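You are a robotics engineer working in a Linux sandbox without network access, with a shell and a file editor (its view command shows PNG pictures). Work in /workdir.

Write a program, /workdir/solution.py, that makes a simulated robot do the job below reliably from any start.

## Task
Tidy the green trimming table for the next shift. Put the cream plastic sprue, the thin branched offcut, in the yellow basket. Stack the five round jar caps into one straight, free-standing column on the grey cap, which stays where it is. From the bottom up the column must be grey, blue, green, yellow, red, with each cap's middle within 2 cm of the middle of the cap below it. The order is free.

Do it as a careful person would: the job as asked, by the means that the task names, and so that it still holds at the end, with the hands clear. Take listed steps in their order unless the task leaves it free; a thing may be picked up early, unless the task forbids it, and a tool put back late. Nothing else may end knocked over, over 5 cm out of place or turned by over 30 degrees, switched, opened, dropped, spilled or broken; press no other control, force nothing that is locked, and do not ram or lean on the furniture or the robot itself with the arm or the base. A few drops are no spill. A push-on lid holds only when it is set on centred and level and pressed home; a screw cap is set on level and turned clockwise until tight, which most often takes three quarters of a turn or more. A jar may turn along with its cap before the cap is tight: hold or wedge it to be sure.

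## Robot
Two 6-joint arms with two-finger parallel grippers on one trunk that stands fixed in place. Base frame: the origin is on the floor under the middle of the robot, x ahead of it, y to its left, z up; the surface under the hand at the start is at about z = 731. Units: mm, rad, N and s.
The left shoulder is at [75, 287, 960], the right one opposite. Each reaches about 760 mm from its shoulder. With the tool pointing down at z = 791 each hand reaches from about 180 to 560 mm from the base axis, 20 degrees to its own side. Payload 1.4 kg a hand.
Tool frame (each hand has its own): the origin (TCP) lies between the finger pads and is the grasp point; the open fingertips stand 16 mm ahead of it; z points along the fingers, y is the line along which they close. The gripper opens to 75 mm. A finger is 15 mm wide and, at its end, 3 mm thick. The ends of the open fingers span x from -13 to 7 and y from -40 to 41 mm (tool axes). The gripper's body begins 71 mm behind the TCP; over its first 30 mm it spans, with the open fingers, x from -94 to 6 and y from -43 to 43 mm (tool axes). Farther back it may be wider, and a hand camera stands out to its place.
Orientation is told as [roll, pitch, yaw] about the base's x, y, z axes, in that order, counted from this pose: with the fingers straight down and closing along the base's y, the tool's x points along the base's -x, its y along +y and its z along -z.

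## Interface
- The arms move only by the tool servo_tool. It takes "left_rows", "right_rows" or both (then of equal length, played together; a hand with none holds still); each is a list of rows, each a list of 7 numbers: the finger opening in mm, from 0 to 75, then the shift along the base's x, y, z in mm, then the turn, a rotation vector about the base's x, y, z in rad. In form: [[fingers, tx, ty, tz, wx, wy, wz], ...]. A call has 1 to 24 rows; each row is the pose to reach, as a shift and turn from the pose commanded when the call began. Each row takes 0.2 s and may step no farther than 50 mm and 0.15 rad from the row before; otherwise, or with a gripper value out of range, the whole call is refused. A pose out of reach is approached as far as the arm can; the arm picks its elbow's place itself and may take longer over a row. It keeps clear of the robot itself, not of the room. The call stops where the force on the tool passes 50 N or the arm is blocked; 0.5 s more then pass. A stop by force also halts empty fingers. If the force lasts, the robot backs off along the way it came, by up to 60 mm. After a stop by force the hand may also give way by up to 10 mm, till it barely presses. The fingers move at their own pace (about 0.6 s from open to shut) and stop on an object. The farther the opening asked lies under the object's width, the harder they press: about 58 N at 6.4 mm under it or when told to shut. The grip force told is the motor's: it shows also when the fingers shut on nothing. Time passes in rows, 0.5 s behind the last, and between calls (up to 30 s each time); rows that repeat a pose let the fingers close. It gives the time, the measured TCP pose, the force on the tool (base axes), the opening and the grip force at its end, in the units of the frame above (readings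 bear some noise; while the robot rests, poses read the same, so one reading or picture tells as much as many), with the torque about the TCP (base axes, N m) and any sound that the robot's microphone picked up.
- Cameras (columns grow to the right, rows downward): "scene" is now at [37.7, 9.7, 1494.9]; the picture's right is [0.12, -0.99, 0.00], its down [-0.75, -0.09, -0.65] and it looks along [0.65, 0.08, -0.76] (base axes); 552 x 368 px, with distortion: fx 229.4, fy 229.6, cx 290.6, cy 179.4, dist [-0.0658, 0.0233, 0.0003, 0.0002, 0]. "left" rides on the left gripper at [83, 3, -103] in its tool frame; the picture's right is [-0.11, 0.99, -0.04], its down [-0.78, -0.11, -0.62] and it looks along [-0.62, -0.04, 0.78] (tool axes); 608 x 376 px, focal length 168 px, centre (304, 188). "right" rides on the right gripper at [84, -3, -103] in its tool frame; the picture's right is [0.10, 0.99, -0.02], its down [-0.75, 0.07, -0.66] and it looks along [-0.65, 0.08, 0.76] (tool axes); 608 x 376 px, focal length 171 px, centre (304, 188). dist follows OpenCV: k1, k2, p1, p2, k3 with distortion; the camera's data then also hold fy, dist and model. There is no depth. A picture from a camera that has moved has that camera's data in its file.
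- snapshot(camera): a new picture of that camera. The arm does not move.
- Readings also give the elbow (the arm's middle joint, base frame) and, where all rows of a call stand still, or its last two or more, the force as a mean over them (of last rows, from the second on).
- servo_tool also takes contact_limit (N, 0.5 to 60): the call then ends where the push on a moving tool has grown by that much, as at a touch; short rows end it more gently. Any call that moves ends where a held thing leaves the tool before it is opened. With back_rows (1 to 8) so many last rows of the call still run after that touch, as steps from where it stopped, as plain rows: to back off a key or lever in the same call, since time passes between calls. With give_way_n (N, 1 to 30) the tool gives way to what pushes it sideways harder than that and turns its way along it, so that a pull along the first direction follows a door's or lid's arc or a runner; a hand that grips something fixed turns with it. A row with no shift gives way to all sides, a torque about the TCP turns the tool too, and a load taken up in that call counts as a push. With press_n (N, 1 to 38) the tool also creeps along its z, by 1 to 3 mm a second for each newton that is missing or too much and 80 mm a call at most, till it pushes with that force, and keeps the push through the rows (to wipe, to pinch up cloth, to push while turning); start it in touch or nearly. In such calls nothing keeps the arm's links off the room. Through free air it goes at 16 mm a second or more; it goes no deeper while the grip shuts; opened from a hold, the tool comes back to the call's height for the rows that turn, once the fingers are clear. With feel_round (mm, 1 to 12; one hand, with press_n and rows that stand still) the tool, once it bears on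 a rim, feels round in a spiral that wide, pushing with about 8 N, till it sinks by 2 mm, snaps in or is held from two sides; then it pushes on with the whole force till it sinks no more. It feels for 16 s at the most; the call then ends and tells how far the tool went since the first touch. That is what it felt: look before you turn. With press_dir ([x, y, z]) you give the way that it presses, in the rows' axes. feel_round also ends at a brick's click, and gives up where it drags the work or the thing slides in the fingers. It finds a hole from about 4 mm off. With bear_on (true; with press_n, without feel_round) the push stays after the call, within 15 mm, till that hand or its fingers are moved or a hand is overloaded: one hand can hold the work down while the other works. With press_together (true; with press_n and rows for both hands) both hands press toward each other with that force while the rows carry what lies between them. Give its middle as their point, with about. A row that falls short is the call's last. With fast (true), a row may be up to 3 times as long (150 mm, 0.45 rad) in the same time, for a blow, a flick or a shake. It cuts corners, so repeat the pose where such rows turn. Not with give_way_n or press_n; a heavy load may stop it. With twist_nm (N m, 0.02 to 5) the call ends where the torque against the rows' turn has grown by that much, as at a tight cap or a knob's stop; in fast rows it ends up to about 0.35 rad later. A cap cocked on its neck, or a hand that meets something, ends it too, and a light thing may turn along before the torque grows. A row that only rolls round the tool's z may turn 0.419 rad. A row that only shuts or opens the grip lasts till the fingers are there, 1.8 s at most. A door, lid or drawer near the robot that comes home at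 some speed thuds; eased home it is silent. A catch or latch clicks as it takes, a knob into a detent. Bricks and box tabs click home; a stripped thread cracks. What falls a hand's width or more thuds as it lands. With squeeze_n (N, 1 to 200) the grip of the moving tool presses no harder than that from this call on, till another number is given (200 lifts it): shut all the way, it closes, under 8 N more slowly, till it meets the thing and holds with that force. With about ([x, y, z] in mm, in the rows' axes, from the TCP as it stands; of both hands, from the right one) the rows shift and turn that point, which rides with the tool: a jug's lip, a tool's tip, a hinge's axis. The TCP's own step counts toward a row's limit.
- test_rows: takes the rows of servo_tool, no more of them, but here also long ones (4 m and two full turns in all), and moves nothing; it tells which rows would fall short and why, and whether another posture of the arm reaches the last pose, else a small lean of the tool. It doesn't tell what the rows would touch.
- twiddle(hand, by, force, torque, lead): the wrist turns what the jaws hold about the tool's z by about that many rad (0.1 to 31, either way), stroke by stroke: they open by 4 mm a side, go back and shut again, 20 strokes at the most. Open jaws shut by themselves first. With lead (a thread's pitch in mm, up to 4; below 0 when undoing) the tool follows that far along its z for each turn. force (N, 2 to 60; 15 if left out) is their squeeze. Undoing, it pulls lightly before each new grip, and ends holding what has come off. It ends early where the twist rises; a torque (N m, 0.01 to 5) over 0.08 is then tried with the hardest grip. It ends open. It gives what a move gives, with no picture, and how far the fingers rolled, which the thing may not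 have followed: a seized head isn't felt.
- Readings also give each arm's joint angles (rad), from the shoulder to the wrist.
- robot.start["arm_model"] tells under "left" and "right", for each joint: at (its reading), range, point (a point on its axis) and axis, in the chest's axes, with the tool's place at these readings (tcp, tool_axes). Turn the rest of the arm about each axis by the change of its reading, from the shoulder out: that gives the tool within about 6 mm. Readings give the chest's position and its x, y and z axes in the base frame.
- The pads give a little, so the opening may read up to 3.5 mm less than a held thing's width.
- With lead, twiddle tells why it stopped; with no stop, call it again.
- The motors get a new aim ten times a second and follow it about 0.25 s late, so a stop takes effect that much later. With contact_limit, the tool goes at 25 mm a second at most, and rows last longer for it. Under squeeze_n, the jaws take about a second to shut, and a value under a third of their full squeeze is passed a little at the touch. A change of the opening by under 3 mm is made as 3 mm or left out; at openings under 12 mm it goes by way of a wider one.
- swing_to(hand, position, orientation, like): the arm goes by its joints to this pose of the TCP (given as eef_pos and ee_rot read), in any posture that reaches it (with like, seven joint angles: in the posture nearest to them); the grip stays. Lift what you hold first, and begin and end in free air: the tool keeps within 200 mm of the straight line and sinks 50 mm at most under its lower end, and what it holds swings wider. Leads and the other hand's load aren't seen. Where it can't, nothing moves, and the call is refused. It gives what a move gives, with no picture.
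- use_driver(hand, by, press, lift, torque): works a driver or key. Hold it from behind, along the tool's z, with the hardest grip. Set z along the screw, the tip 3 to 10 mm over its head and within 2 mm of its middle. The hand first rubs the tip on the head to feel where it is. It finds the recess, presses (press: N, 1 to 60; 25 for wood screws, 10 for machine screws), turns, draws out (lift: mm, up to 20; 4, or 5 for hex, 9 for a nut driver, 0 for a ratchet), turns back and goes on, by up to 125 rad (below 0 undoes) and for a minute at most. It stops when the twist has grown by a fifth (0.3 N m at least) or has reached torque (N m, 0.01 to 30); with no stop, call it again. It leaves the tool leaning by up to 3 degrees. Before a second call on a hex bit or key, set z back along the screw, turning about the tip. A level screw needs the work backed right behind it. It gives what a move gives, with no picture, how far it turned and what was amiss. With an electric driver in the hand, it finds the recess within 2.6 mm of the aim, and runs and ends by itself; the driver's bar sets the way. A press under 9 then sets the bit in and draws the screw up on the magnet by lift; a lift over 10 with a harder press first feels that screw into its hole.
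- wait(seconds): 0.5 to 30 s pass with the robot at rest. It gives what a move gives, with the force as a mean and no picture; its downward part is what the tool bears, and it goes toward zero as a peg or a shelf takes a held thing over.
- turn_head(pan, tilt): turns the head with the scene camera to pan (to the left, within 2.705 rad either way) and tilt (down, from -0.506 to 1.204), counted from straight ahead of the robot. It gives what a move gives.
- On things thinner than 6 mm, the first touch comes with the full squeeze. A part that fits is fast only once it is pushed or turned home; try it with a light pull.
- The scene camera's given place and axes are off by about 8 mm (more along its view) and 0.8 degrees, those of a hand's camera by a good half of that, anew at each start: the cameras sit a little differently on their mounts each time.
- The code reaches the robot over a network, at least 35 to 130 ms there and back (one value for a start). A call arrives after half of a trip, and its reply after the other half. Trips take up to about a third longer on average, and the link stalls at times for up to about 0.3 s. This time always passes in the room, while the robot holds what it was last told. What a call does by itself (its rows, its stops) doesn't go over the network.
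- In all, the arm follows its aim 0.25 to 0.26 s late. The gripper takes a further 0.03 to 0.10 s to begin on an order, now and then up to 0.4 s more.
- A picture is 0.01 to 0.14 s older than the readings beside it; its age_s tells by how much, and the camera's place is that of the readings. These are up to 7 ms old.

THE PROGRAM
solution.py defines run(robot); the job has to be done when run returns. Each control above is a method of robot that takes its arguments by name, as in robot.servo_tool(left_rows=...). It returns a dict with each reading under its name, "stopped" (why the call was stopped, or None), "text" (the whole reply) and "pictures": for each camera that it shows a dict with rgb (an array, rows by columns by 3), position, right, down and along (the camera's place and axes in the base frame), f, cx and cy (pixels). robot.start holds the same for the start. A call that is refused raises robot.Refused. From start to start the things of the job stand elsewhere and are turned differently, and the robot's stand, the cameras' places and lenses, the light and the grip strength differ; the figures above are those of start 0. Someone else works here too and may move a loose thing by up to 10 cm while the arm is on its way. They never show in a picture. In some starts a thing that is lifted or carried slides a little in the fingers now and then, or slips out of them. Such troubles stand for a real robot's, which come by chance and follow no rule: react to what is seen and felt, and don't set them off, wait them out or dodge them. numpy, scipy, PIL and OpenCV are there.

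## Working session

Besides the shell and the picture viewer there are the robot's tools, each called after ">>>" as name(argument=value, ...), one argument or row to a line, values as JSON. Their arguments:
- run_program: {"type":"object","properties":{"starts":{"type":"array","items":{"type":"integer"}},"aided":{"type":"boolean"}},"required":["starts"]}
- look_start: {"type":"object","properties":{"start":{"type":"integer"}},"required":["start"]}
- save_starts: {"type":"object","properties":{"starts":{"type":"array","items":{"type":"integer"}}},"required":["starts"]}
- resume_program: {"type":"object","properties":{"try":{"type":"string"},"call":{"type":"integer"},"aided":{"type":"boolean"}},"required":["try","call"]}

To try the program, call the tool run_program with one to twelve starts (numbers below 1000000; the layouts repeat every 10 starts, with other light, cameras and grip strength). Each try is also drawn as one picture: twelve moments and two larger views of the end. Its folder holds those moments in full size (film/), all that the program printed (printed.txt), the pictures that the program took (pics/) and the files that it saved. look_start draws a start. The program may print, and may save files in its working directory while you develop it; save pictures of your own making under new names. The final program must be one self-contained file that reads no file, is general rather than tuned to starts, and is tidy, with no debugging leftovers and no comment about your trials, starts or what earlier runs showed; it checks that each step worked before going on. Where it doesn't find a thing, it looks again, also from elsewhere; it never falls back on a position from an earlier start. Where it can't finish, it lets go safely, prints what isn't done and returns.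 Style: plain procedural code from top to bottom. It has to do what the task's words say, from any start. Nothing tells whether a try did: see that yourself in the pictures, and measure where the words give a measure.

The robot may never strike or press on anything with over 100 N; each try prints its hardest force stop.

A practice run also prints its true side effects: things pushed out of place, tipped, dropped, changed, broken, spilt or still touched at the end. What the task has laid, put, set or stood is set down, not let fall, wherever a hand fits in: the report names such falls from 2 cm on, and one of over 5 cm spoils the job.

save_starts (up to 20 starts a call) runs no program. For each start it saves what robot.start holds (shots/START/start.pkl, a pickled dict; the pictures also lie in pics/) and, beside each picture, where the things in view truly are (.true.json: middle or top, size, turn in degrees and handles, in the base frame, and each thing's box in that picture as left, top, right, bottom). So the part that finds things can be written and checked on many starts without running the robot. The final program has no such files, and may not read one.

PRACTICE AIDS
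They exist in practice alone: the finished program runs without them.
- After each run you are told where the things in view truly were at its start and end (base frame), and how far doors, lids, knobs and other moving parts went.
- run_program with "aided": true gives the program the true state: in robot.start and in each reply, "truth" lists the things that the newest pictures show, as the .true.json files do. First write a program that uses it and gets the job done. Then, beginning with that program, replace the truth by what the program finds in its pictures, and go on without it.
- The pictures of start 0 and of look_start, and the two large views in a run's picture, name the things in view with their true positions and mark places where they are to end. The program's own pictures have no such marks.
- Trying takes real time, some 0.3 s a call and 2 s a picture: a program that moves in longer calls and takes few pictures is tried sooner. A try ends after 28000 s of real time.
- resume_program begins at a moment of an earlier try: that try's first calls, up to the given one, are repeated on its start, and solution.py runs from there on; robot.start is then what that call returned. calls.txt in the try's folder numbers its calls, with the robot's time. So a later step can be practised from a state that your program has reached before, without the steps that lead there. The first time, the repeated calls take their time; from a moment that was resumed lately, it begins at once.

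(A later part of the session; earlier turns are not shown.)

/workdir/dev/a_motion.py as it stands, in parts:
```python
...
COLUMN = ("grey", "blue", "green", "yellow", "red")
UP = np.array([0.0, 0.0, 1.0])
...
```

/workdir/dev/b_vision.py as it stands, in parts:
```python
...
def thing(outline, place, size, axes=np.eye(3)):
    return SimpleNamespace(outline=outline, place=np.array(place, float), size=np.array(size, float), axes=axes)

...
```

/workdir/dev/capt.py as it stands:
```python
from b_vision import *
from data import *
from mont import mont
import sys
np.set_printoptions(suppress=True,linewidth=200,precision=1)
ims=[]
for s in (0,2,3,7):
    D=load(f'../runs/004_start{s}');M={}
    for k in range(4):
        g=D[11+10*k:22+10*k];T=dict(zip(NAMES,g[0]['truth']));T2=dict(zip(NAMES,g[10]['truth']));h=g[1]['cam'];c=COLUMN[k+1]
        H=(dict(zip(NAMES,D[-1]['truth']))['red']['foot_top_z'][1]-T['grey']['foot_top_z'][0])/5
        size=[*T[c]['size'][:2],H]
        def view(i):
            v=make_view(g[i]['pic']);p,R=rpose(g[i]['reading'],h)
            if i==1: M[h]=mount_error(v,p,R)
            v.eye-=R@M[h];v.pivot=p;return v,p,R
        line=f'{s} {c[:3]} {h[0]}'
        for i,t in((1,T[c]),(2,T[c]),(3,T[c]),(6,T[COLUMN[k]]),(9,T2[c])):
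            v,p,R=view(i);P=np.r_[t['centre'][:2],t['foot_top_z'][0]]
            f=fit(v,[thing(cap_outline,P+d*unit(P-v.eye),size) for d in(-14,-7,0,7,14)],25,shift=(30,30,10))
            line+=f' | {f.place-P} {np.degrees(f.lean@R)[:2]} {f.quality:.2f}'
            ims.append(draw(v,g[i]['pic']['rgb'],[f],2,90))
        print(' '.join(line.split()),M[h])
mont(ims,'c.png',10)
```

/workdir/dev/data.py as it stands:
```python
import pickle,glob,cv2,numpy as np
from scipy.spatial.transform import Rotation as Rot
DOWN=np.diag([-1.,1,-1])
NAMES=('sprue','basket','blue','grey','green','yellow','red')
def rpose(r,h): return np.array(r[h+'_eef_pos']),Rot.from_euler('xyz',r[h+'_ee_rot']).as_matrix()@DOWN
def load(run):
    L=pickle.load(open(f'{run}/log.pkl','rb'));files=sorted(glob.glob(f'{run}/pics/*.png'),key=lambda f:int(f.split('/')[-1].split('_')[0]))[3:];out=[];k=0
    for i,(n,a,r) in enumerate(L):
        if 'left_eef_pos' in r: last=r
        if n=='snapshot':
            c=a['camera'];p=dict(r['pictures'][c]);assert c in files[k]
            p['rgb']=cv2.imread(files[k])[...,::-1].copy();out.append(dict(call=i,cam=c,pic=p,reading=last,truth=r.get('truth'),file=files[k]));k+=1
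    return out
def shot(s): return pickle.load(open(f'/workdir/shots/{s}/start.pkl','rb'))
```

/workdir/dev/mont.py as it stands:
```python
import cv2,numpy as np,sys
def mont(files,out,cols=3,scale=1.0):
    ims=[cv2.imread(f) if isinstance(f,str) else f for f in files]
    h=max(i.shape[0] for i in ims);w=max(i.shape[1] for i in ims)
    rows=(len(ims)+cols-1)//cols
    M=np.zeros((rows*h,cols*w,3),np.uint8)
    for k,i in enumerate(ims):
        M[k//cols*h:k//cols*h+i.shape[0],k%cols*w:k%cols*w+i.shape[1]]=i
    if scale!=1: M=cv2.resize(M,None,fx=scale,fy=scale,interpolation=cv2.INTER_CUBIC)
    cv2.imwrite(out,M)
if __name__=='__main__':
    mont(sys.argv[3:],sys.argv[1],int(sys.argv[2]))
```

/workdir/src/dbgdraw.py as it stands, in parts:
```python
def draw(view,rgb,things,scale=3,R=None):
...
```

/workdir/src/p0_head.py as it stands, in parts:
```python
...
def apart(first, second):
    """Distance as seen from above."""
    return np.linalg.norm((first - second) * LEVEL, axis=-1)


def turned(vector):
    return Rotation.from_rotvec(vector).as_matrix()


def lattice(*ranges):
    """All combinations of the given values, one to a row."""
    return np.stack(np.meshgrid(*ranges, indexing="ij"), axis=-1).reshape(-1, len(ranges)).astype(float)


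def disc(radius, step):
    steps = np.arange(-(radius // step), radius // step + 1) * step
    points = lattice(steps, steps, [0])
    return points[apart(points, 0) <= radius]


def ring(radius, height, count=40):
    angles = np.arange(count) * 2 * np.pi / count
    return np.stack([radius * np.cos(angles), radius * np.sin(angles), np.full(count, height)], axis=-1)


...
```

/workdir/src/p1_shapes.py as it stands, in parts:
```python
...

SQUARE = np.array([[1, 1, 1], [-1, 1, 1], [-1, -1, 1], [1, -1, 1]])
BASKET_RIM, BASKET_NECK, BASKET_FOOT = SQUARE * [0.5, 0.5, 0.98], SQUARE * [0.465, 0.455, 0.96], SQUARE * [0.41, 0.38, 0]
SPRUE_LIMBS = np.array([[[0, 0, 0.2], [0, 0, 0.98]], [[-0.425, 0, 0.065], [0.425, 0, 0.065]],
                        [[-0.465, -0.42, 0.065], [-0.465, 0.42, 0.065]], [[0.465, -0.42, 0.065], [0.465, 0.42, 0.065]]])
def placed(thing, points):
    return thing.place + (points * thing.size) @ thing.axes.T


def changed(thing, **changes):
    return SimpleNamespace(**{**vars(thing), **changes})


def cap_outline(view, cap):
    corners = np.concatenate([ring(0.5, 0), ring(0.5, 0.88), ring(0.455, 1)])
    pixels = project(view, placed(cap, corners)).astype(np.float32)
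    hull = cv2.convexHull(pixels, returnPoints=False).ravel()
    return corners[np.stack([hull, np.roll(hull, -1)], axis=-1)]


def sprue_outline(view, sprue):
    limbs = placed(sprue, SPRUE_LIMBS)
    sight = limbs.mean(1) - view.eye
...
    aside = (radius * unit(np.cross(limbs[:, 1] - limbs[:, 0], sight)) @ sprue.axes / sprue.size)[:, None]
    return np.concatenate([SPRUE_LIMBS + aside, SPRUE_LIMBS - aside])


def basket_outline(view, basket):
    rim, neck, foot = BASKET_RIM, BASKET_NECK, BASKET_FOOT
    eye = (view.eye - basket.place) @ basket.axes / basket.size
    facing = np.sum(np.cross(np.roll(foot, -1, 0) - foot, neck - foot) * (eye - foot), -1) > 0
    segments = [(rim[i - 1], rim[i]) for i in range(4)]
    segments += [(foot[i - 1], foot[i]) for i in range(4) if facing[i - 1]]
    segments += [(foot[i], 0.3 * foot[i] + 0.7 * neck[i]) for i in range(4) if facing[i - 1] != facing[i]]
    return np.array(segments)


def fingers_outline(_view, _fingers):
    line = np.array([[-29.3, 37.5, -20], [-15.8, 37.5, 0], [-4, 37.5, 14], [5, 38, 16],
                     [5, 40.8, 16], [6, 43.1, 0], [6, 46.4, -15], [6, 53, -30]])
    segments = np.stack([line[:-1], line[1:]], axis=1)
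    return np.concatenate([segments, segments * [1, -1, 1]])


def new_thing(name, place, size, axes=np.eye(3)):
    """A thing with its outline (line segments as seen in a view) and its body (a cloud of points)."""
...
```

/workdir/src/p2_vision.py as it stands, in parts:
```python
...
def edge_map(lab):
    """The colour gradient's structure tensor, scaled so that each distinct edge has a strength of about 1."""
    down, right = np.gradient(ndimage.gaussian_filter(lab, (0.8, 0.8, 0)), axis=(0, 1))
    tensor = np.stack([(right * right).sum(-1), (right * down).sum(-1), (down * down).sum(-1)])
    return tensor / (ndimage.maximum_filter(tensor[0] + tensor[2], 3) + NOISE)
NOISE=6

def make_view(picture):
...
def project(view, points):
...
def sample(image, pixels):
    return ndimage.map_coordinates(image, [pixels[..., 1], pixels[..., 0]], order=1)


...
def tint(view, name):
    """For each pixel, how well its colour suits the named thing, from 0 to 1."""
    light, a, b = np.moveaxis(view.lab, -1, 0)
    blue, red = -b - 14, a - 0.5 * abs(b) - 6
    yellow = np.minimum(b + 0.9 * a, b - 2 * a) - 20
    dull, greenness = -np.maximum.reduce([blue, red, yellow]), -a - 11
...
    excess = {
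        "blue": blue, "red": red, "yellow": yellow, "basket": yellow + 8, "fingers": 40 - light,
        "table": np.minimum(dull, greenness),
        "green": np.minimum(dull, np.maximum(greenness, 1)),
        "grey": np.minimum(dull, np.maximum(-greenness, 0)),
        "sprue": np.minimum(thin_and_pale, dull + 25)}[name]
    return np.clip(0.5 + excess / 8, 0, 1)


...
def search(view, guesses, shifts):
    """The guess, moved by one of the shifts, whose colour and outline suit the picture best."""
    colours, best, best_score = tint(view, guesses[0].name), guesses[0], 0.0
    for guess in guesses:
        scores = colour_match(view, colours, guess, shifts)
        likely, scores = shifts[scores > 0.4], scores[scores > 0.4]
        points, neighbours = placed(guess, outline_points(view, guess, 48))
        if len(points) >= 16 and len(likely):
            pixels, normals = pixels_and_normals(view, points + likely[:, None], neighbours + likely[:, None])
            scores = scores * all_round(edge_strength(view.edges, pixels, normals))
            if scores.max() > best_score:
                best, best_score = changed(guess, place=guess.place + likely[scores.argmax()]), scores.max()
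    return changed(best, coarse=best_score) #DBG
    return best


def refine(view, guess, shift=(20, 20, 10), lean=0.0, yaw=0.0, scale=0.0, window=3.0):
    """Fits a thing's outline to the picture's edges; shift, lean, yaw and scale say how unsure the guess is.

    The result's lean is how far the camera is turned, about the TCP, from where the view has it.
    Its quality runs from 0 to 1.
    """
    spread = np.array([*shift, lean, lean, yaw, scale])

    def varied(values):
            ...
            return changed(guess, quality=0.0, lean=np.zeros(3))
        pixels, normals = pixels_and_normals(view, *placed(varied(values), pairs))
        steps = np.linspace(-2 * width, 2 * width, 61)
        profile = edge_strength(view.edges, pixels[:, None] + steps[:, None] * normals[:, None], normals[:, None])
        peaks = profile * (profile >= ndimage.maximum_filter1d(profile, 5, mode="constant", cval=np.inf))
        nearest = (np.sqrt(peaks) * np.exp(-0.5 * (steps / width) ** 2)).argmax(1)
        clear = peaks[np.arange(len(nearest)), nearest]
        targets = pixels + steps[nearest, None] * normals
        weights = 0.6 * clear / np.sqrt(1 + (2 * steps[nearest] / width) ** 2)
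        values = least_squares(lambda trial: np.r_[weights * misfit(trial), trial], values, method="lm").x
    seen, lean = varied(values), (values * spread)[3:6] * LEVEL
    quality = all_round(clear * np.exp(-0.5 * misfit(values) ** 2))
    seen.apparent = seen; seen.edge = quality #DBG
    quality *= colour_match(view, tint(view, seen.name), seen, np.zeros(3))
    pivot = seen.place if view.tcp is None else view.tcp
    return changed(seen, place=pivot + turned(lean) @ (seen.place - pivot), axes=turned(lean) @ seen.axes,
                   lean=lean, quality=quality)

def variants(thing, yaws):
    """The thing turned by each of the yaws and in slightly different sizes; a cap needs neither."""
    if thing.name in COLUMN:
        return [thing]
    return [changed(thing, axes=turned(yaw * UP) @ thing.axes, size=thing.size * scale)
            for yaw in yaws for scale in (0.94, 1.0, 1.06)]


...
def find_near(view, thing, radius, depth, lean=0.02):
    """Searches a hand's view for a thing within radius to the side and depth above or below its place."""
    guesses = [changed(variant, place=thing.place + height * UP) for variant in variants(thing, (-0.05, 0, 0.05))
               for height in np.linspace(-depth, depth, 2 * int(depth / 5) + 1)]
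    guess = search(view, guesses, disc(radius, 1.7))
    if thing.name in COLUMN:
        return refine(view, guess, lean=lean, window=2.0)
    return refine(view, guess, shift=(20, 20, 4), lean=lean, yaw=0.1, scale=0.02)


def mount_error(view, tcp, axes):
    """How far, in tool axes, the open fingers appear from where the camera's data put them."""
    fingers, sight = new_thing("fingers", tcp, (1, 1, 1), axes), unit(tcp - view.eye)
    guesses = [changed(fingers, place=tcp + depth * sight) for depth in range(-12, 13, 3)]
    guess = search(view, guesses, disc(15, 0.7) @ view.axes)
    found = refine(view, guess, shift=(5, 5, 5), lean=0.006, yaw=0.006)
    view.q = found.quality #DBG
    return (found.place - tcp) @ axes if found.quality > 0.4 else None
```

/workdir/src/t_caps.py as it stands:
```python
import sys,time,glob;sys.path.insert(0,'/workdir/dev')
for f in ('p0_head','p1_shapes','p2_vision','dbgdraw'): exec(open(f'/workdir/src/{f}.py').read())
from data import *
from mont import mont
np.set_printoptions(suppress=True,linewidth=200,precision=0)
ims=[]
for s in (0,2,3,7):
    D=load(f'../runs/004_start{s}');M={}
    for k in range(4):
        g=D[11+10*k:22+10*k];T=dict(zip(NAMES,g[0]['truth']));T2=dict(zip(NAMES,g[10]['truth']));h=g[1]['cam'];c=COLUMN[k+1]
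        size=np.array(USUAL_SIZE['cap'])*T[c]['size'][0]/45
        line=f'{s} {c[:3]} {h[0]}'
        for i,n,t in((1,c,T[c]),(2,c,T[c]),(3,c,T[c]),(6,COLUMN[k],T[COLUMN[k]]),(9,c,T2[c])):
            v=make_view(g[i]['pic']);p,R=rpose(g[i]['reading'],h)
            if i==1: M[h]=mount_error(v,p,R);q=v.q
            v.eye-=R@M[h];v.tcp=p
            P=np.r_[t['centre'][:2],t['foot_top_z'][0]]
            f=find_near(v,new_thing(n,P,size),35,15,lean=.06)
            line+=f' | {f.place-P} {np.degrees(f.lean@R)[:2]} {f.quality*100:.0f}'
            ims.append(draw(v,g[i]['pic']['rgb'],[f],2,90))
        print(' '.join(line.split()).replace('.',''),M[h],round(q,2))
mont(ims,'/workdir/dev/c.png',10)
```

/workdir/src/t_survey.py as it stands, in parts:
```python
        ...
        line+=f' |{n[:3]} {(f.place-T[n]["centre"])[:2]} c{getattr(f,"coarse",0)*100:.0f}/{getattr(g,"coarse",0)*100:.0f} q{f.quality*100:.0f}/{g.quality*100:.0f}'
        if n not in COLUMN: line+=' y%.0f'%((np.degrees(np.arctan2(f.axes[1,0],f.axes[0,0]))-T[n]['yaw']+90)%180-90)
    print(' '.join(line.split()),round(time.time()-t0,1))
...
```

View /workdir/dev/c.png

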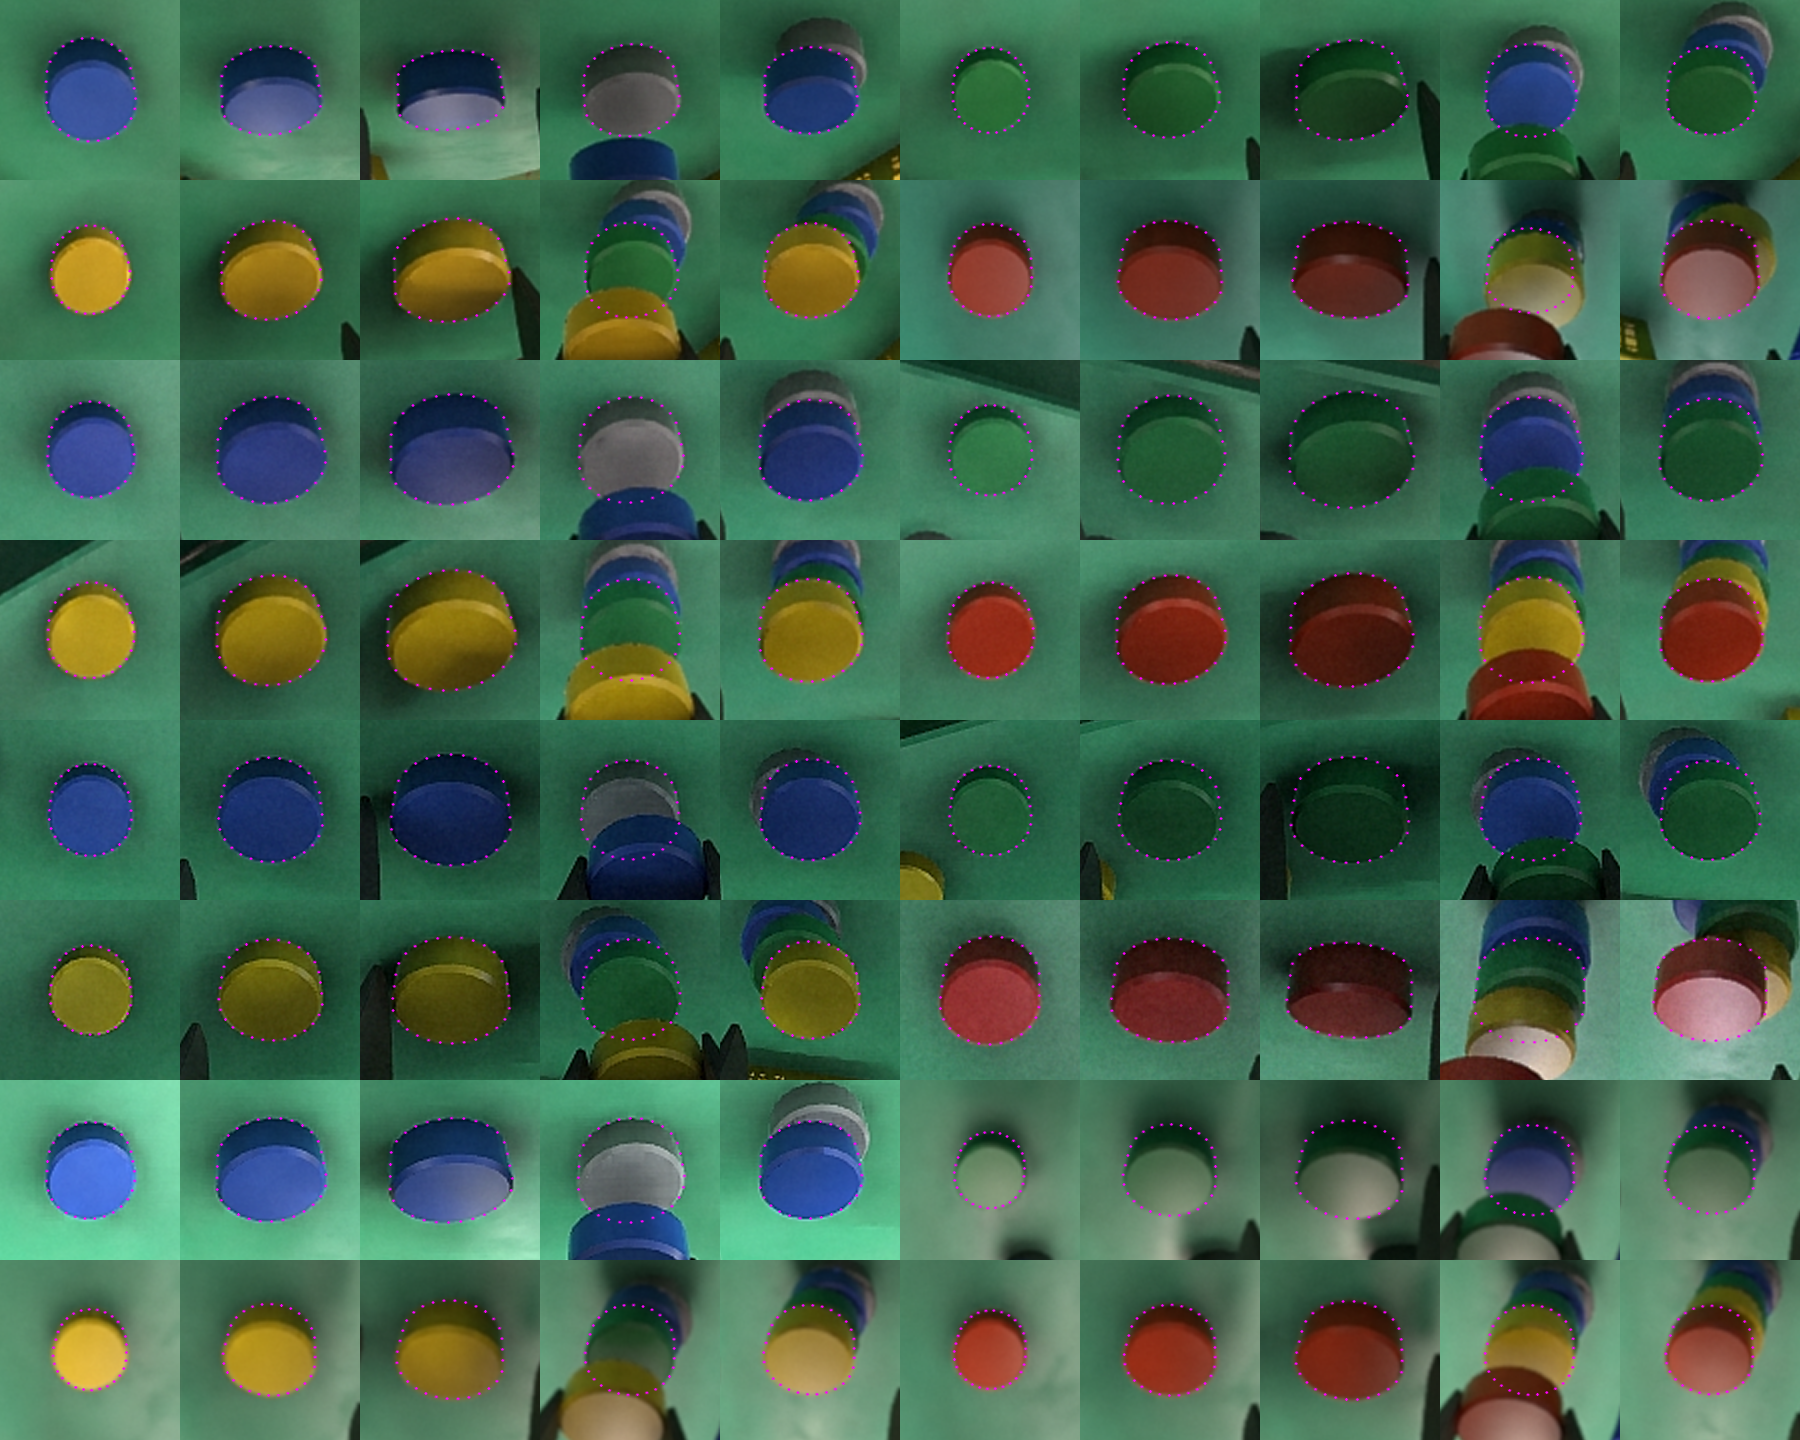

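```bash
cd /workdir/src; python - <<'EOF'
s=open('p2_vision.py').read()
s=s.replace('''[name]
    return np.clip(0.5''','''[name]
    if name in COLUMN and view.tcp is not None:
        glare = np.minimum.reduce([light - 50, a + 8, dull])
        excess = np.maximum(excess, np.minimum(glare, 2))
    return np.clip(0.5''')
s=s.replace('lean=lean, window=2.0)','lean=lean)')
open('p2_vision.py','w').write(s)
EOF
python t_caps.py | cut -c1-150; cd ../dev; python capt.py | awk 'NR%2==0' | cut -c1-190
```

```text
0 blu l | [-7 -0 -5] [ 0 -2] 82 | [ 1 -0 -8] [ 0 -3] 83 | [ 2 0 -7] [ 0 -3] 50 | [ 2 6 -11] [-0 -2] 70 | [ 2 6 -11] [-0 -2] 78 [-5. -5. -1.] 0.64
0 gre l | [-1 15 -3] [-1 -0] 64 | [ 3 10 -3] [-1 -2] 58 | [ 4 8 -3] [-0 -3] 57 | [-0 10 -4] [-0 -1] 51 | [ 1 7 -4] [ 0 -1] 68 [-5. -5. -1.] 0.81
0 yel l | [ 4 20 -1] [-1 -0] 80 | [ 6 12 -1] [-1 -2] 74 | [ 7 11 -1] [-1 -4] 70 | [-3 11 2] [-0 1] 38 | [ 1 9 -3] [-0 -1] 80 [-5. -5. -1.] 0.83
0 red r | [4 8 1] [0 1] 77 | [1 7 1] [0 1] 77 | [0 7 1] [0 2] 70 | [-4 11 7] [0 2] 24 | [-3 12 7] [-0 2] 61 [ 3. -3. -3.] 0.78
2 blu l | [-1 -3 -3] [-1 -0] 83 | [ 0 1 -2] [-2 0] 84 | [ 1 2 -2] [-2 -0] 78 | [-3 1 -0] [-1 -1] 43 | [-2 3 -2] [-2 1] 77 [ 3. -3.  2.] 0.77
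2 gre l | [-3 -2 -1] [-1 -1] 61 | [-2 -0 -2] [-1 -0] 58 | [-1 2 -1] [-2 -1] 60 | [-2 2 -2] [-1 -0] 36 | [-1 3 -0] [-1 0] 73 [ 3. -4.  2.] 0.84
2 yel l | [-4 6 -0] [-2 0] 79 | [-1 6 0] [-2 -0] 73 | [0 6 1] [-3 -1] 71 | [ 2 1 -9] [ 0 -1] 24 | [-2 4 0] [-2 1] 80 [ 3. -3.  2.] 0.85
2 red l | [-3 4 -2] [-1 0] 77 | [ 0 4 -1] [-2 1] 76 | [ 1 4 -0] [-2 1] 69 | [-1 5 -2] [-1 -0] 42 | [-1 3 -2] [-2 0] 81 [ 3. -4.  2.] 0.84
3 blu l | [ 6 -7 -2] [1 1] 80 | [ 3 -8 -1] [1 1] 80 | [ 3 -8 -0] [1 2] 74 | [ 5 -10 -0] [1 0] 18 | [ 3 -9 1] [1 2] 74 [-3.  1.  8.] 0.77
3 gre l | [ 3 -15 2] [0 0] 54 | [ -0 -14 4] [1 0] 54 | [ -2 -14 4] [1 1] 49 | [ 4 -7 1] [0 0] 43 | [ 4 -7 2] [-0 1] 66 [-4.  1.  9.] 0.77
3 yel l | [ -1 -18 4] [1 0] 73 | [ -4 -16 5] [0 0] 72 | [ -4 -15 4] [0 1] 62 | [ 6 -7 -1] [-0 0] 38 | [ 4 -7 2] [0 1] 77 [-3.  1.  9.] 0.82
3 red r | [7 7 6] [-0 2] 76 | [4 6 6] [-0 4] 76 | [3 5 5] [0 4] 65 | [10 33 -7] [ 0 -1] 23 | [ 3 17 11] [0 3] 71 [-3.  5.  2.] 0.67
7 blu l | [-3 -0 -6] [-1 -0] 83 | [ 0 2 -5] [-2 0] 83 | [ 3 2 -5] [-2 0] 75 | [-2 4 -4] [-0 -0] 35 | [-0 6 -5] [-2 0] 81 [-1.  3.  2.] 0.75
7 gre r | [ 8 2 -9] [ 1 -0] 44 | [ 2 6 -1] [-0 0] 49 | [ 2 7 -2] [-1 1] 33 | [ 1 6 -2] [-0 0] 30 | [1 6 0] [-1 0] 58 [ 2. -2. -1.] 0.81
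7 yel r | [ 5 -1 -4] [-1 -0] 75 | [ 4 1 -4] [-1 0] 79 | [ 4 2 -5] [-2 0] 72 | [ 1 6 -2] [-0 0] 35 | [1 5 1] [-1 1] 75 [ 2. -2. -1.] 0.85
7 red r | [ 6 -1 -8] [-0 0] 79 | [ 4 3 -5] [-1 1] 77 | [ 4 5 -4] [-1 1] 75 | [ 1 5 -2] [-0 0] 36 | [ 2 5 -2] [-1 1] 67 [ 2. -2. -1.] 0.84
0 gre l | [ 7.8 3.9 -16.3] [ 0.1 -1.7] 0.55 | [ 2.9 11. -1.9] [-1.1 -2.1] 0.65 | [ 3.6 8.9 -1.7] [-0.3 -3.1] 0.66 | [-0.4 9.8 -3. ] [-0.4 -0.7] 0.70 | [ 0.7 7.6 -3.5] [ 0.3 -1.2] 0.76 [-5.4 
0 red r | [2.7 6.9 0.6] [0.4 2. ] 0.86 | [0.6 7.1 1.7] [0.2 2.1] 0.85 | [0.1 7.2 1.6] [0.3 2.6] 0.81 | [-3.3 11.1 5.7] [0.6 2.4] 0.56 | [-3.6 11.4 6.9] [0.1 2.7] 0.78 [ 2.8 -3.  -3. ]
2 gre l | [-2.1 -1.3 -2.7] [-1.3 -0.8] 0.68 | [-1.3 -0.4 -2.6] [-0.9 -0.4] 0.65 | [-0.6 1.7 -2. ] [-2. -1.2] 0.66 | [-1.3 1.8 -2.1] [-1.9 -0.9] 0.62 | [-0.2 2.3 -1.6] [-1. 0.1] 0.78 [ 2.7 -3
2 red l | [-2.7 3.3 -3.3] [-1.4 0.1] 0.85 | [ 0.9 3.7 -2.1] [-2.3 0. ] 0.87 | [ 1.7 3.2 -1.3] [-2. -0.1] 0.80 | [ 0. 4.5 -2.1] [-1.2 -0.4] 0.66 | [-0. 3.1 -2.8] [-1.7 -0.2] 0.89 [ 3.1 -3.7  
3 gre l | [ 2.8 -14.1 -0.2] [-0.1 1.1] 0.63 | [ -0.4 -13.4 1.9] [-0.1 2.3] 0.63 | [ -1.9 -13.6 4. ] [0.3 2.3] 0.61 | [ 3. -6. 1.3] [0.2 0.8] 0.62 | [ 2.8 -7. 2. ] [0.3 1.8] 0.76 [-3.7  0.6  
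3 red r | [4.1 5.8 5.5] [0. 3.8] 0.85 | [2.7 6. 6.3] [-0.3 4.7] 0.84 | [2.9 5.3 5.7] [0.1 4.9] 0.81 | [ -1.8 17.5 -11.5] [ 0.7 -2.9] 0.47 | [ 1.9 15.8 10.8] [0.2 5. ] 0.83 [-2.6  4.9  2.1]
7 gre r | [ 7.9 1. -7.4] [1.2 0. ] 0.55 | [ 2. 5.9 -1.2] [-0.5 0.6] 0.59 | [ 2.1 7.3 -1.6] [-0.9 1.4] 0.55 | [-3.8 6.6 -6.7] [-0.2 -0. ] 0.33 | [ 0.9 6. -0.1] [-0.7 0.9] 0.71 [ 2.  -1.6 -0.7
7 red r | [ 6. -0.9 -8.8] [0. 0.3] 0.84 | [ 4.6 3.4 -5.5] [-0.7 0.7] 0.85 | [ 4.6 4.9 -4.8] [-1.5 0.7] 0.83 | [-0.7 3.8 0.5] [-0. 1.3] 0.54 | [ 1.6 4.7 -1.8] [-0.6 1.5] 0.78 [ 2.  -1.6 -0.7]
```

```bash
cd /workdir/src; python - <<'EOF'
s=open('p2_vision.py').read()
s=s.replace('''    blue, red = -b - 14, a - 0.5 * abs(b) - 6
    yellow = np.minimum(b + 0.9 * a, b - 2 * a) - 20
    dull, greenness = -np.maximum.reduce([blue, red, yellow]), -a - 11
    thin_and_pale = ndimage.white_tophat(light - 0.7 * np.hypot(a, b), 7 if view.tcp is None else 15) - 9
''','''    thin_and_pale = ndimage.white_tophat(light - 0.7 * np.hypot(a, b), 7 if view.tcp is None else 15) - 9
    a, b = np.array([a, b]) * 70 / (light + 20)
    blue, red, yellow = -b - 13, a - 0.5 * abs(b) - 7, np.minimum(b + 0.9 * a, b - 2 * a) - 17
    dull, greenness = -np.maximum.reduce([blue, red, yellow]), -a - 11
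''').replace('yellow + 8','yellow + 3')
s=s.replace('(ndimage.maximum_filter(tensor[0] + tensor[2], 3) + NOISE)\nNOISE=6','(ndimage.gaussian_filter(ndimage.maximum_filter(tensor[0] + tensor[2], 3), 1.0) + 6)')
s=s.replace('weights = 0.6 * clear','weights = clear')
open('p2_vision.py','w').write(s)
EOF
python t_caps.py | cut -c1-150 | awk 'NR%2==0'; python t_survey.py | sed 's/\[[^]]*\] c[0-9/]*//g'
```

```text
0 gre l | [-0 16 -3] [-1 -0] 64 | [ 5 10 -3] [-2 -4] 60 | [ 4 9 -2] [-1 -5] 61 | [ 1 10 -3] [-1 -1] 52 | [ 2 7 -4] [ 0 -2] 70 [-5. -5. -1.] 0.83
0 red r | [3 8 0] [0 2] 79 | [1 7 1] [0 2] 84 | [1 7 1] [0 2] 79 | [ 13 23 -13] [ 1 -3] 27 | [-4 12 7] [-0 3] 64 [ 3. -3. -3.] 0.8
2 gre l | [-1 0 -1] [-2 -1] 62 | [-2 1 -2] [-2 -0] 59 | [-1 2 -1] [-2 -1] 62 | [-1 3 -1] [-3 -1] 39 | [-1 3 -0] [-2 0] 75 [ 3. -4.  2.] 0.86
2 red l | [-3 6 -2] [-2 1] 81 | [ 1 5 -1] [-3 1] 79 | [ 1 4 -0] [-3 1] 75 | [-0 5 -2] [-2 -0] 43 | [-1 4 -2] [-2 1] 84 [ 3. -4.  2.] 0.86
3 gre l | [ 2 -16 2] [1 0] 55 | [ -1 -14 3] [1 1] 54 | [ -2 -14 4] [1 2] 52 | [ 3 -6 1] [1 1] 43 | [ 3 -8 1] [1 2] 67 [-4.  1.  9.] 0.79
3 red r | [5 8 5] [-1 3] 81 | [4 7 6] [-0 4] 81 | [4 6 5] [0 4] 76 | [ 8 31 2] [-2 -5] 27 | [ 2 17 10] [-0 4] 75 [-3.  5.  2.] 0.69
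7 gre r | [ 9 -0 -8] [ 2 -0] 42 | [ 2 6 -1] [-1 1] 49 | [ 2 7 -2] [-1 3] 37 | [ 0 6 -2] [-1 1] 32 | [0 6 0] [-1 1] 62 [ 2. -2. -1.] 0.82
7 red r | [ 5 -1 -8] [-0 1] 81 | [ 4 4 -5] [-1 1] 80 | [ 4 5 -5] [-2 1] 81 | [ 0 5 -2] [-0 1] 34 | [ 0 4 -2] [-1 3] 68 [ 2. -2. -1.] 0.85
0 |bas  q56/10 y1 |blu  q78/16 |red  q78/11 |yel  q81/11 |gre  q60/26 |gre  q52/26 |spr  q35/9 y-1 9.3
1 |bas  q67/15 y-1 |blu  q82/13 |red  q81/10 |yel  q77/24 |gre  q63/31 |gre  q63/24 |spr  q46/17 y-1 11.3
2 |bas  q62/4 y-0 |blu  q80/15 |red  q80/0 |yel  q84/21 |gre  q67/30 |gre  q61/25 |spr  q52/13 y-0 10.0
3 |bas  q58/16 y0 |blu  q82/13 |red  q74/0 |yel  q80/18 |gre  q64/26 |gre  q51/19 |spr  q36/14 y-1 10.0
4 |bas  q64/20 y-0 |blu  q78/13 |red  q74/0 |yel  q77/21 |gre  q59/29 |gre  q58/31 |spr  q38/11 y1 10.2
5 |bas  q62/13 y-0 |blu  q85/4 |red  q79/0 |yel  q71/30 |gre  q59/28 |gre  q57/26 |spr  q39/15 y-1 9.2
6 |bas  q65/5 y0 |blu  q78/13 |red  q73/0 |yel  q73/15 |gre  q61/34 |gre  q67/18 |spr  q38/8 y1 10.6
7 |bas  q50/1 y1 |blu  q82/16 |red  q78/0 |yel  q80/34 |gre  q60/31 |gre  q63/23 |spr  q40/8 y1 9.7
8 |bas  q63/5 y-0 |blu  q83/19 |red  q79/20 |yel  q79/19 |gre  q68/35 |gre  q69/20 |spr  q36/11 y-1 9.2
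9 |bas  q64/5 y-1 |blu  q83/16 |red  q85/18 |yel  q71/31 |gre  q73/30 |gre  q60/24 |spr  q39/14 y0 10.2
```

```bash
cd /workdir/src; sed -i 's/scores = scores \* all_round/scores = scores ** 2 * all_round/' p2_vision.py; cat > t_bask.py <<'EOF'
import sys,time,glob;sys.path.insert(0,'/workdir/dev')
for f in ('p0_head','p1_shapes','p2_vision','dbgdraw'): exec(open(f'/workdir/src/{f}.py').read())
from data import *
from mont import mont
np.set_printoptions(suppress=True,linewidth=200,precision=0)
ims=[]
LEAN={0:(0,-4,0),2:(-2.5,0,0),3:(1,2,0),7:(-1.5,1,0)}
for s in (0,2,3,7):
    D=load(f'../runs/004_start{s}');T=dict(zip(NAMES,D[0]['truth']));h=D[1]['cam']
    v=make_view(D[2]['pic']);M=mount_error(v,*rpose(D[2]['reading'],h))
    for i,n in ((2,'sprue'),(3,'sprue'),(6,'basket')):
        v=make_view(D[i]['pic']);p,R=rpose(D[i]['reading'],h)
        C=turned(R@np.radians(LEAN[s]));v.eye=p+C@(v.eye-R@M-p);v.axes=v.axes@C.T;v.tcp=p
        t=T[n];P=np.r_[t['centre'][:2],t['foot_top_z'][0]]
        g=new_thing(n,P,t['size'],turned(UP*np.radians(t['yaw'])))
        t0=time.time();f=find_near(v,g,30,5)
        print(s,i,n,f.place-P,np.degrees(f.lean@R)[:2],'size %.2f q %.2f c %.2f'%(f.size[0]/g.size[0],f.quality,f.coarse),round(time.time()-t0,1))
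        im=draw(v,D[i]['pic']['rgb'],[f],2)
        ims.append(im[:360,290:910])
mont(ims,'/workdir/dev/c.png',3,.85)
EOF
python t_bask.py
```

```text
0 2 sprue [-4. 13. -0.] [-0.  0.] size 0.94 q 0.55 c 0.55 0.1
0 3 sprue [ 7.  6. -7.] [-0. -0.] size 1.00 q 0.26 c 0.27 0.1
0 6 basket [ 4.  7. -4.] [-1.  0.] size 1.00 q 0.56 c 0.43 0.4
2 2 sprue [ 3.  5. -4.] [-1.  1.] size 1.00 q 0.55 c 0.55 0.1
2 3 sprue [ 9.  2. -6.] [-0. -0.] size 1.06 q 0.42 c 0.36 0.1
2 6 basket [-6.  6.  2.] [-0. -1.] size 0.94 q 0.58 c 0.46 0.3
3 2 sprue [ 7. 17.  5.] [-0.  1.] size 1.06 q 0.26 c 0.16 0.1
3 3 sprue [ 8. 19.  5.] [-1.  1.] size 1.06 q 0.28 c 0.20 0.1
3 6 basket [25. 12.  8.] [ 1. -1.] size 0.95 q 0.24 c 0.24 0.3
7 2 sprue [ 7.  2. -7.] [-1.  0.] size 1.05 q 0.45 c 0.37 0.1
7 3 sprue [-7.  2.  5.] [-0.  0.] size 0.94 q 0.29 c 0.24 0.1
7 6 basket [ 9. 13. -5.] [-1.  1.] size 1.06 q 0.55 c 0.51 0.4
```

View /workdir/dev/c.png

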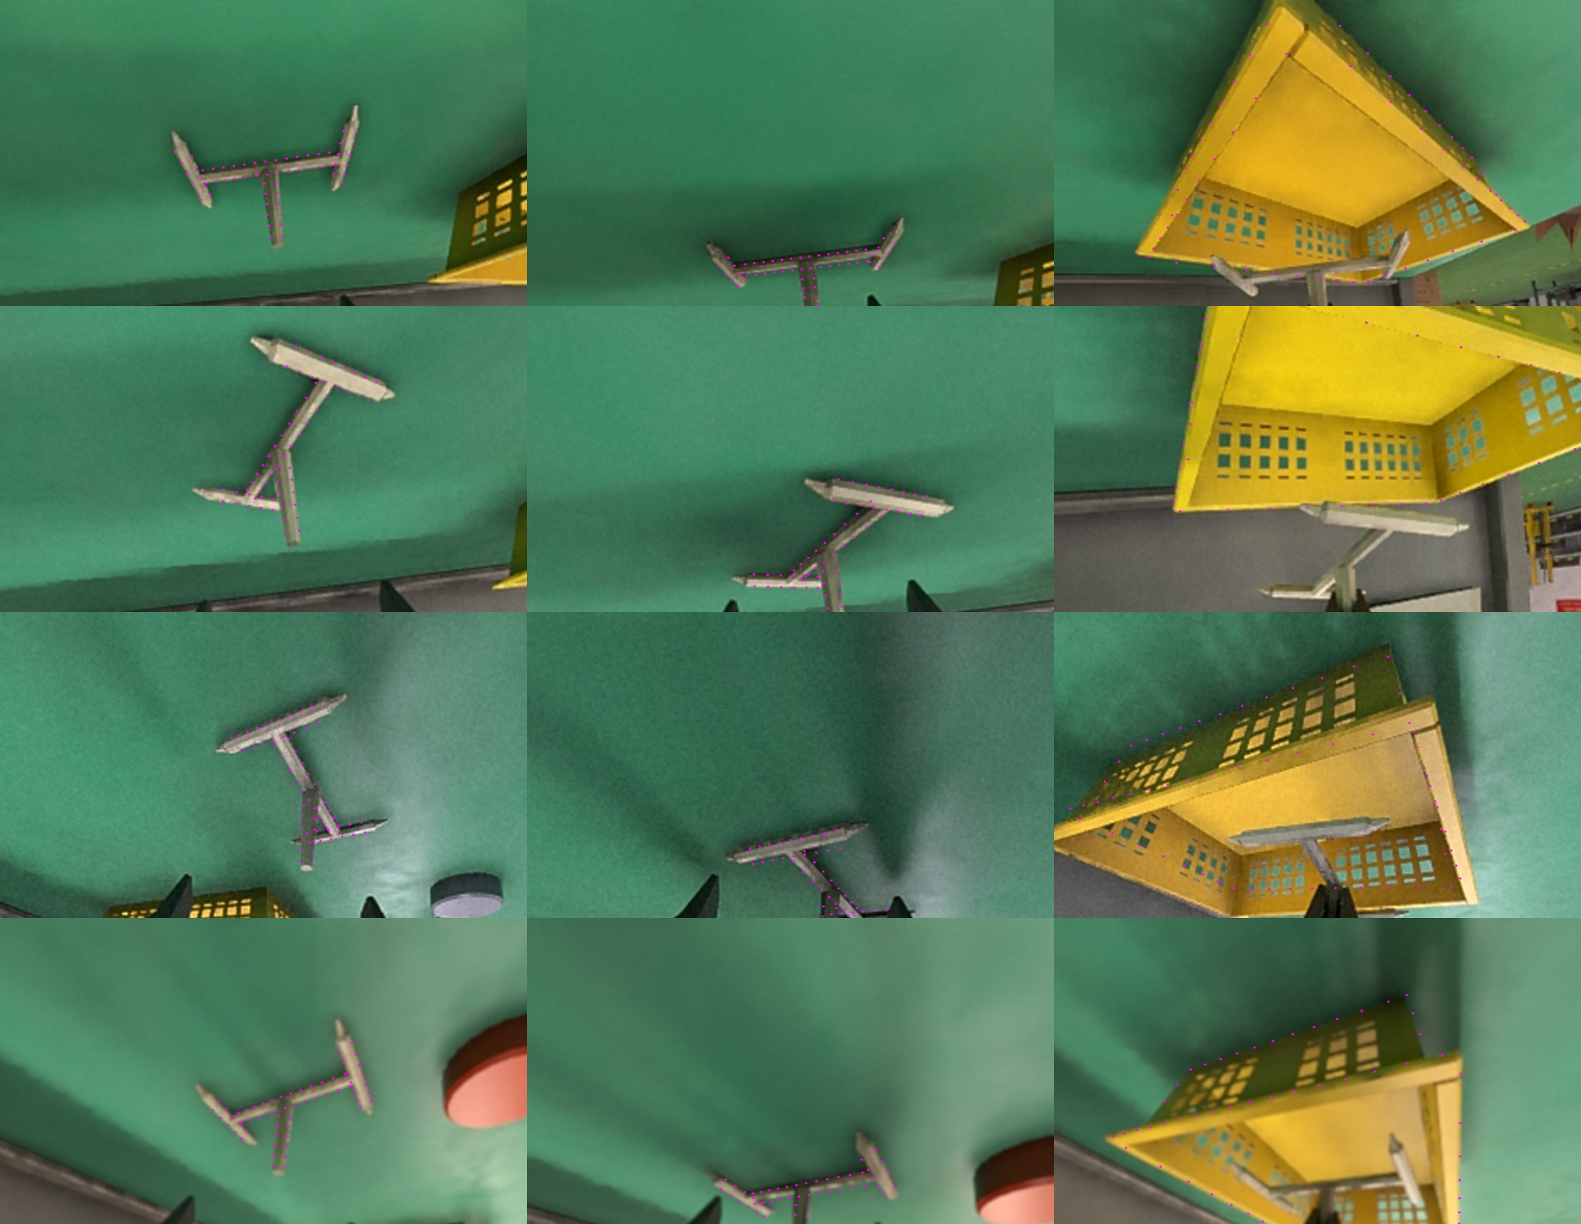

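```bash
cd /workdir/src; python - <<'EOF'
s=open('p1_shapes.py').read()
old=s[s.index('def cap_outline'):s.index('def sprue_outline')]
s=s.replace(old,'''def convex_outline(view, thing):
    corners = BASKET_CORNERS if thing.name == "basket" else CAP_CORNERS
    pixels = project(view, placed(thing, corners)).astype(np.float32)
    hull = cv2.convexHull(pixels, returnPoints=False).ravel()
    return corners[np.stack([hull, np.roll(hull, -1)], axis=-1)]


''')
s=s.replace(s[s.index('def basket_outline'):s.index('def fingers_outline')],'')
s=s.replace('basket_outline','convex_outline').replace('cap_outline','convex_outline')
s=s.replace('radius = max(0.036 * sprue.size[0], 1.5 * np.linalg.norm(sight[1]) / view.focal[0])','radius = np.maximum(SPRUE_RADII * sprue.size[0], 1.5 * np.linalg.norm(sight[1]) / view.focal[0])')
s=s.replace(s[s.index('SQUARE = '):s.index('SPRUE_LIMBS = ')],'''CAP_CORNERS = np.concatenate([ring(0.5, 0), ring(0.5, 0.88), ring(0.455, 1)])
SQUARE = np.array([[1, 1, 1], [-1, 1, 1], [-1, -1, 1], [1, -1, 1]])
BASKET_RIM, BASKET_NECK, BASKET_FOOT = SQUARE * [0.5, 0.5, 1], SQUARE * [0.465, 0.455, 1], SQUARE * [0.41, 0.38, 0]
BASKET_CORNERS = np.concatenate([BASKET_RIM, BASKET_RIM * [1, 1, 0.95], BASKET_FOOT])
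SPRUE_RADII = np.array([[0.036], [0.031], [0.04], [0.04]])
''')
open('p1_shapes.py','w').write(s)
s=open('p2_vision.py').read()
old=s[s.index('def variants'):s.index('def mount_error')]
s=s.replace(old,'''def outer_edges(view, name):
    """For the basket, the view without the many edges that lie within its outline."""
    if name != "basket":
        return view
    within = ndimage.binary_erosion(ndimage.binary_fill_holes(tint(view, name) > 0.5), iterations=3)
    return changed(view, edges=view.edges * ~within)


def find_on_table(view, name, size, height, taken):
    """Searches the whole view for a thing with green around it, away from the places that are taken."""
    view = outer_edges(view, name)
    step = 6 if name == "basket" else 3
    xs, ys = np.arange(140, 960, step), np.arange(-560, 560, step)
    spots = lattice(xs, ys, [height])
    pixels = project(view, spots + 8 * UP)
    green = sample(tint(view, "table"), pixels).reshape(len(xs), len(ys))
    likely = ndimage.uniform_filter(green, int(2.2 * size[0] / step)).ravel() > 0.4
    likely &= sample(ndimage.uniform_filter(tint(view, name), 9), pixels) > (0.1 if name == "sprue" else 0.4)
    for place in taken:
        likely &= apart(spots, place) > 25
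    middle = np.median(spots[likely], axis=0) if likely.any() else spots[0]
    variants = [(0, 1)] if name in COLUMN else lattice(np.arange(24) * np.pi / 24, [0.94, 1, 1.06])
    guesses = [new_thing(name, middle, np.array(size) * scale, turned(yaw * UP)) for yaw, scale in variants]
    return refine(view, search(view, guesses, spots[likely] - middle), (20, 20, 0), yaw=0.1, scale=0.05, window=2.0)


def find_near(view, thing, radius, depth, lean=0.02):
    """Searches a hand's view for a thing within radius to the side and depth above or below its place."""
    view = outer_edges(view, thing.name)
    yaws = [0] if thing.name in COLUMN else [-0.1, -0.05, 0, 0.05, 0.1]
    guesses = [changed(thing, place=thing.place + height * UP, axes=turned(yaw * UP) @ thing.axes)
               for yaw, height in lattice(yaws, np.linspace(-depth, depth, 2 * int(depth / 4) + 1))]
    guess = search(view, guesses, disc(radius, 1.7))
    return refine(view, guess, (20, 20, 10), lean=lean, yaw=0.1, window=5.0 if thing.name == "basket" else 3.0)


''')
s=s.replace('shift=(20, 20, 10), lean=0.0','shift, lean=0.0').replace('shift=(5, 5, 5)','(5, 5, 5)')
open('p2_vision.py','w').write(s)
EOF
sed -i 's/find_near(v,g,30,5)/find_near(v,g,30,16)/' t_bask.py; python t_bask.py
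sed -i "s/if n not in COLUMN: line+=' y%.0f'%(/if n not in COLUMN: line+=' s%.3f'%(f.size[0]\/T[n]['size'][0])+' y%.0f'%(/" t_survey.py; python t_survey.py | sed 's/|blu.*|spr/|spr/'
```

```text
0 2 sprue [ 5.  6. -8.] [-0.  0.] size 1.00 q 0.52 c 0.55 0.2
0 3 sprue [ 8.  5. -8.] [-0.  0.] size 1.00 q 0.29 c 0.27 0.2
0 6 basket [-1.  2. -4.] [0. 0.] size 1.00 q 0.55 c 0.43 0.7
2 2 sprue [ 1.  6. -2.] [-0. -0.] size 1.00 q 0.51 c 0.52 0.3
2 3 sprue [11.  1. -6.] [-0. -0.] size 1.00 q 0.33 c 0.37 0.3
2 6 basket [ 5.  6. -5.] [-0. -1.] size 1.00 q 0.58 c 0.46 0.5
3 2 sprue [ 0. 13. 12.] [-1.  1.] size 1.00 q 0.26 c 0.17 0.2
3 3 sprue [-5. 10. 12.] [0. 0.] size 1.00 q 0.27 c 0.24 0.2
3 6 basket [14. 10. 17.] [-1.  3.] size 1.00 q 0.54 c 0.14 0.5
7 2 sprue [ 2.  1. -2.] [-1.  0.] size 1.00 q 0.44 c 0.36 0.2
7 3 sprue [ 3.  2. -1.] [-0.  1.] size 1.00 q 0.31 c 0.23 0.2
7 6 basket [-1.  9.  4.] [-1. -0.] size 1.00 q 0.50 c 0.41 0.7
0 |bas [ 2. -4.] c57/1 q62/3 s0.992 y0 |spr [ 5. -2.] c25/6 q35/9 s0.994 y-1 10.6
1 |bas [4. 3.] c64/7 q69/13 s0.997 y-1 |spr [-1. 6.] c29/16 q46/17 s0.996 y-1 12.4
2 |bas [-15. 21.] c63/2 q70/3 s0.968 y-0 |spr [-21. 21.] c42/10 q52/13 s0.985 y-0 10.5
3 |bas [16. 7.] c65/9 q72/14 s1.002 y-1 |spr [5. 8.] c23/6 q36/14 s1.018 y-1 11.6
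4 |bas [-24. 16.] c58/9 q64/11 s0.979 y0 |spr [-18. 21.] c27/7 q38/5 s0.992 y1 11.8
5 |bas [12. 2.] c68/6 q64/11 s1.003 y-0 |spr [10. -1.] c27/8 q39/12 s0.998 y-1 10.2
6 |bas [25. 17.] c64/0 q66/1 s1.015 y1 |spr [20. 14.] c23/9 q38/8 s1.015 y1 12.0
7 |bas [-2. -0.] c60/0 q73/1 s0.950 y0 |spr [0. 3.] c29/5 q40/8 s0.990 y1 10.5
8 |bas [ -8. -10.] c74/0 q70/0 s0.973 y-0 |spr [-13. -4.] c28/11 q36/11 s0.988 y-1 9.3
9 |bas [-5. 8.] c72/0 q68/0 s0.992 y-0 |spr [-6. 10.] c26/11 q39/14 s0.997 y0 10.3
```

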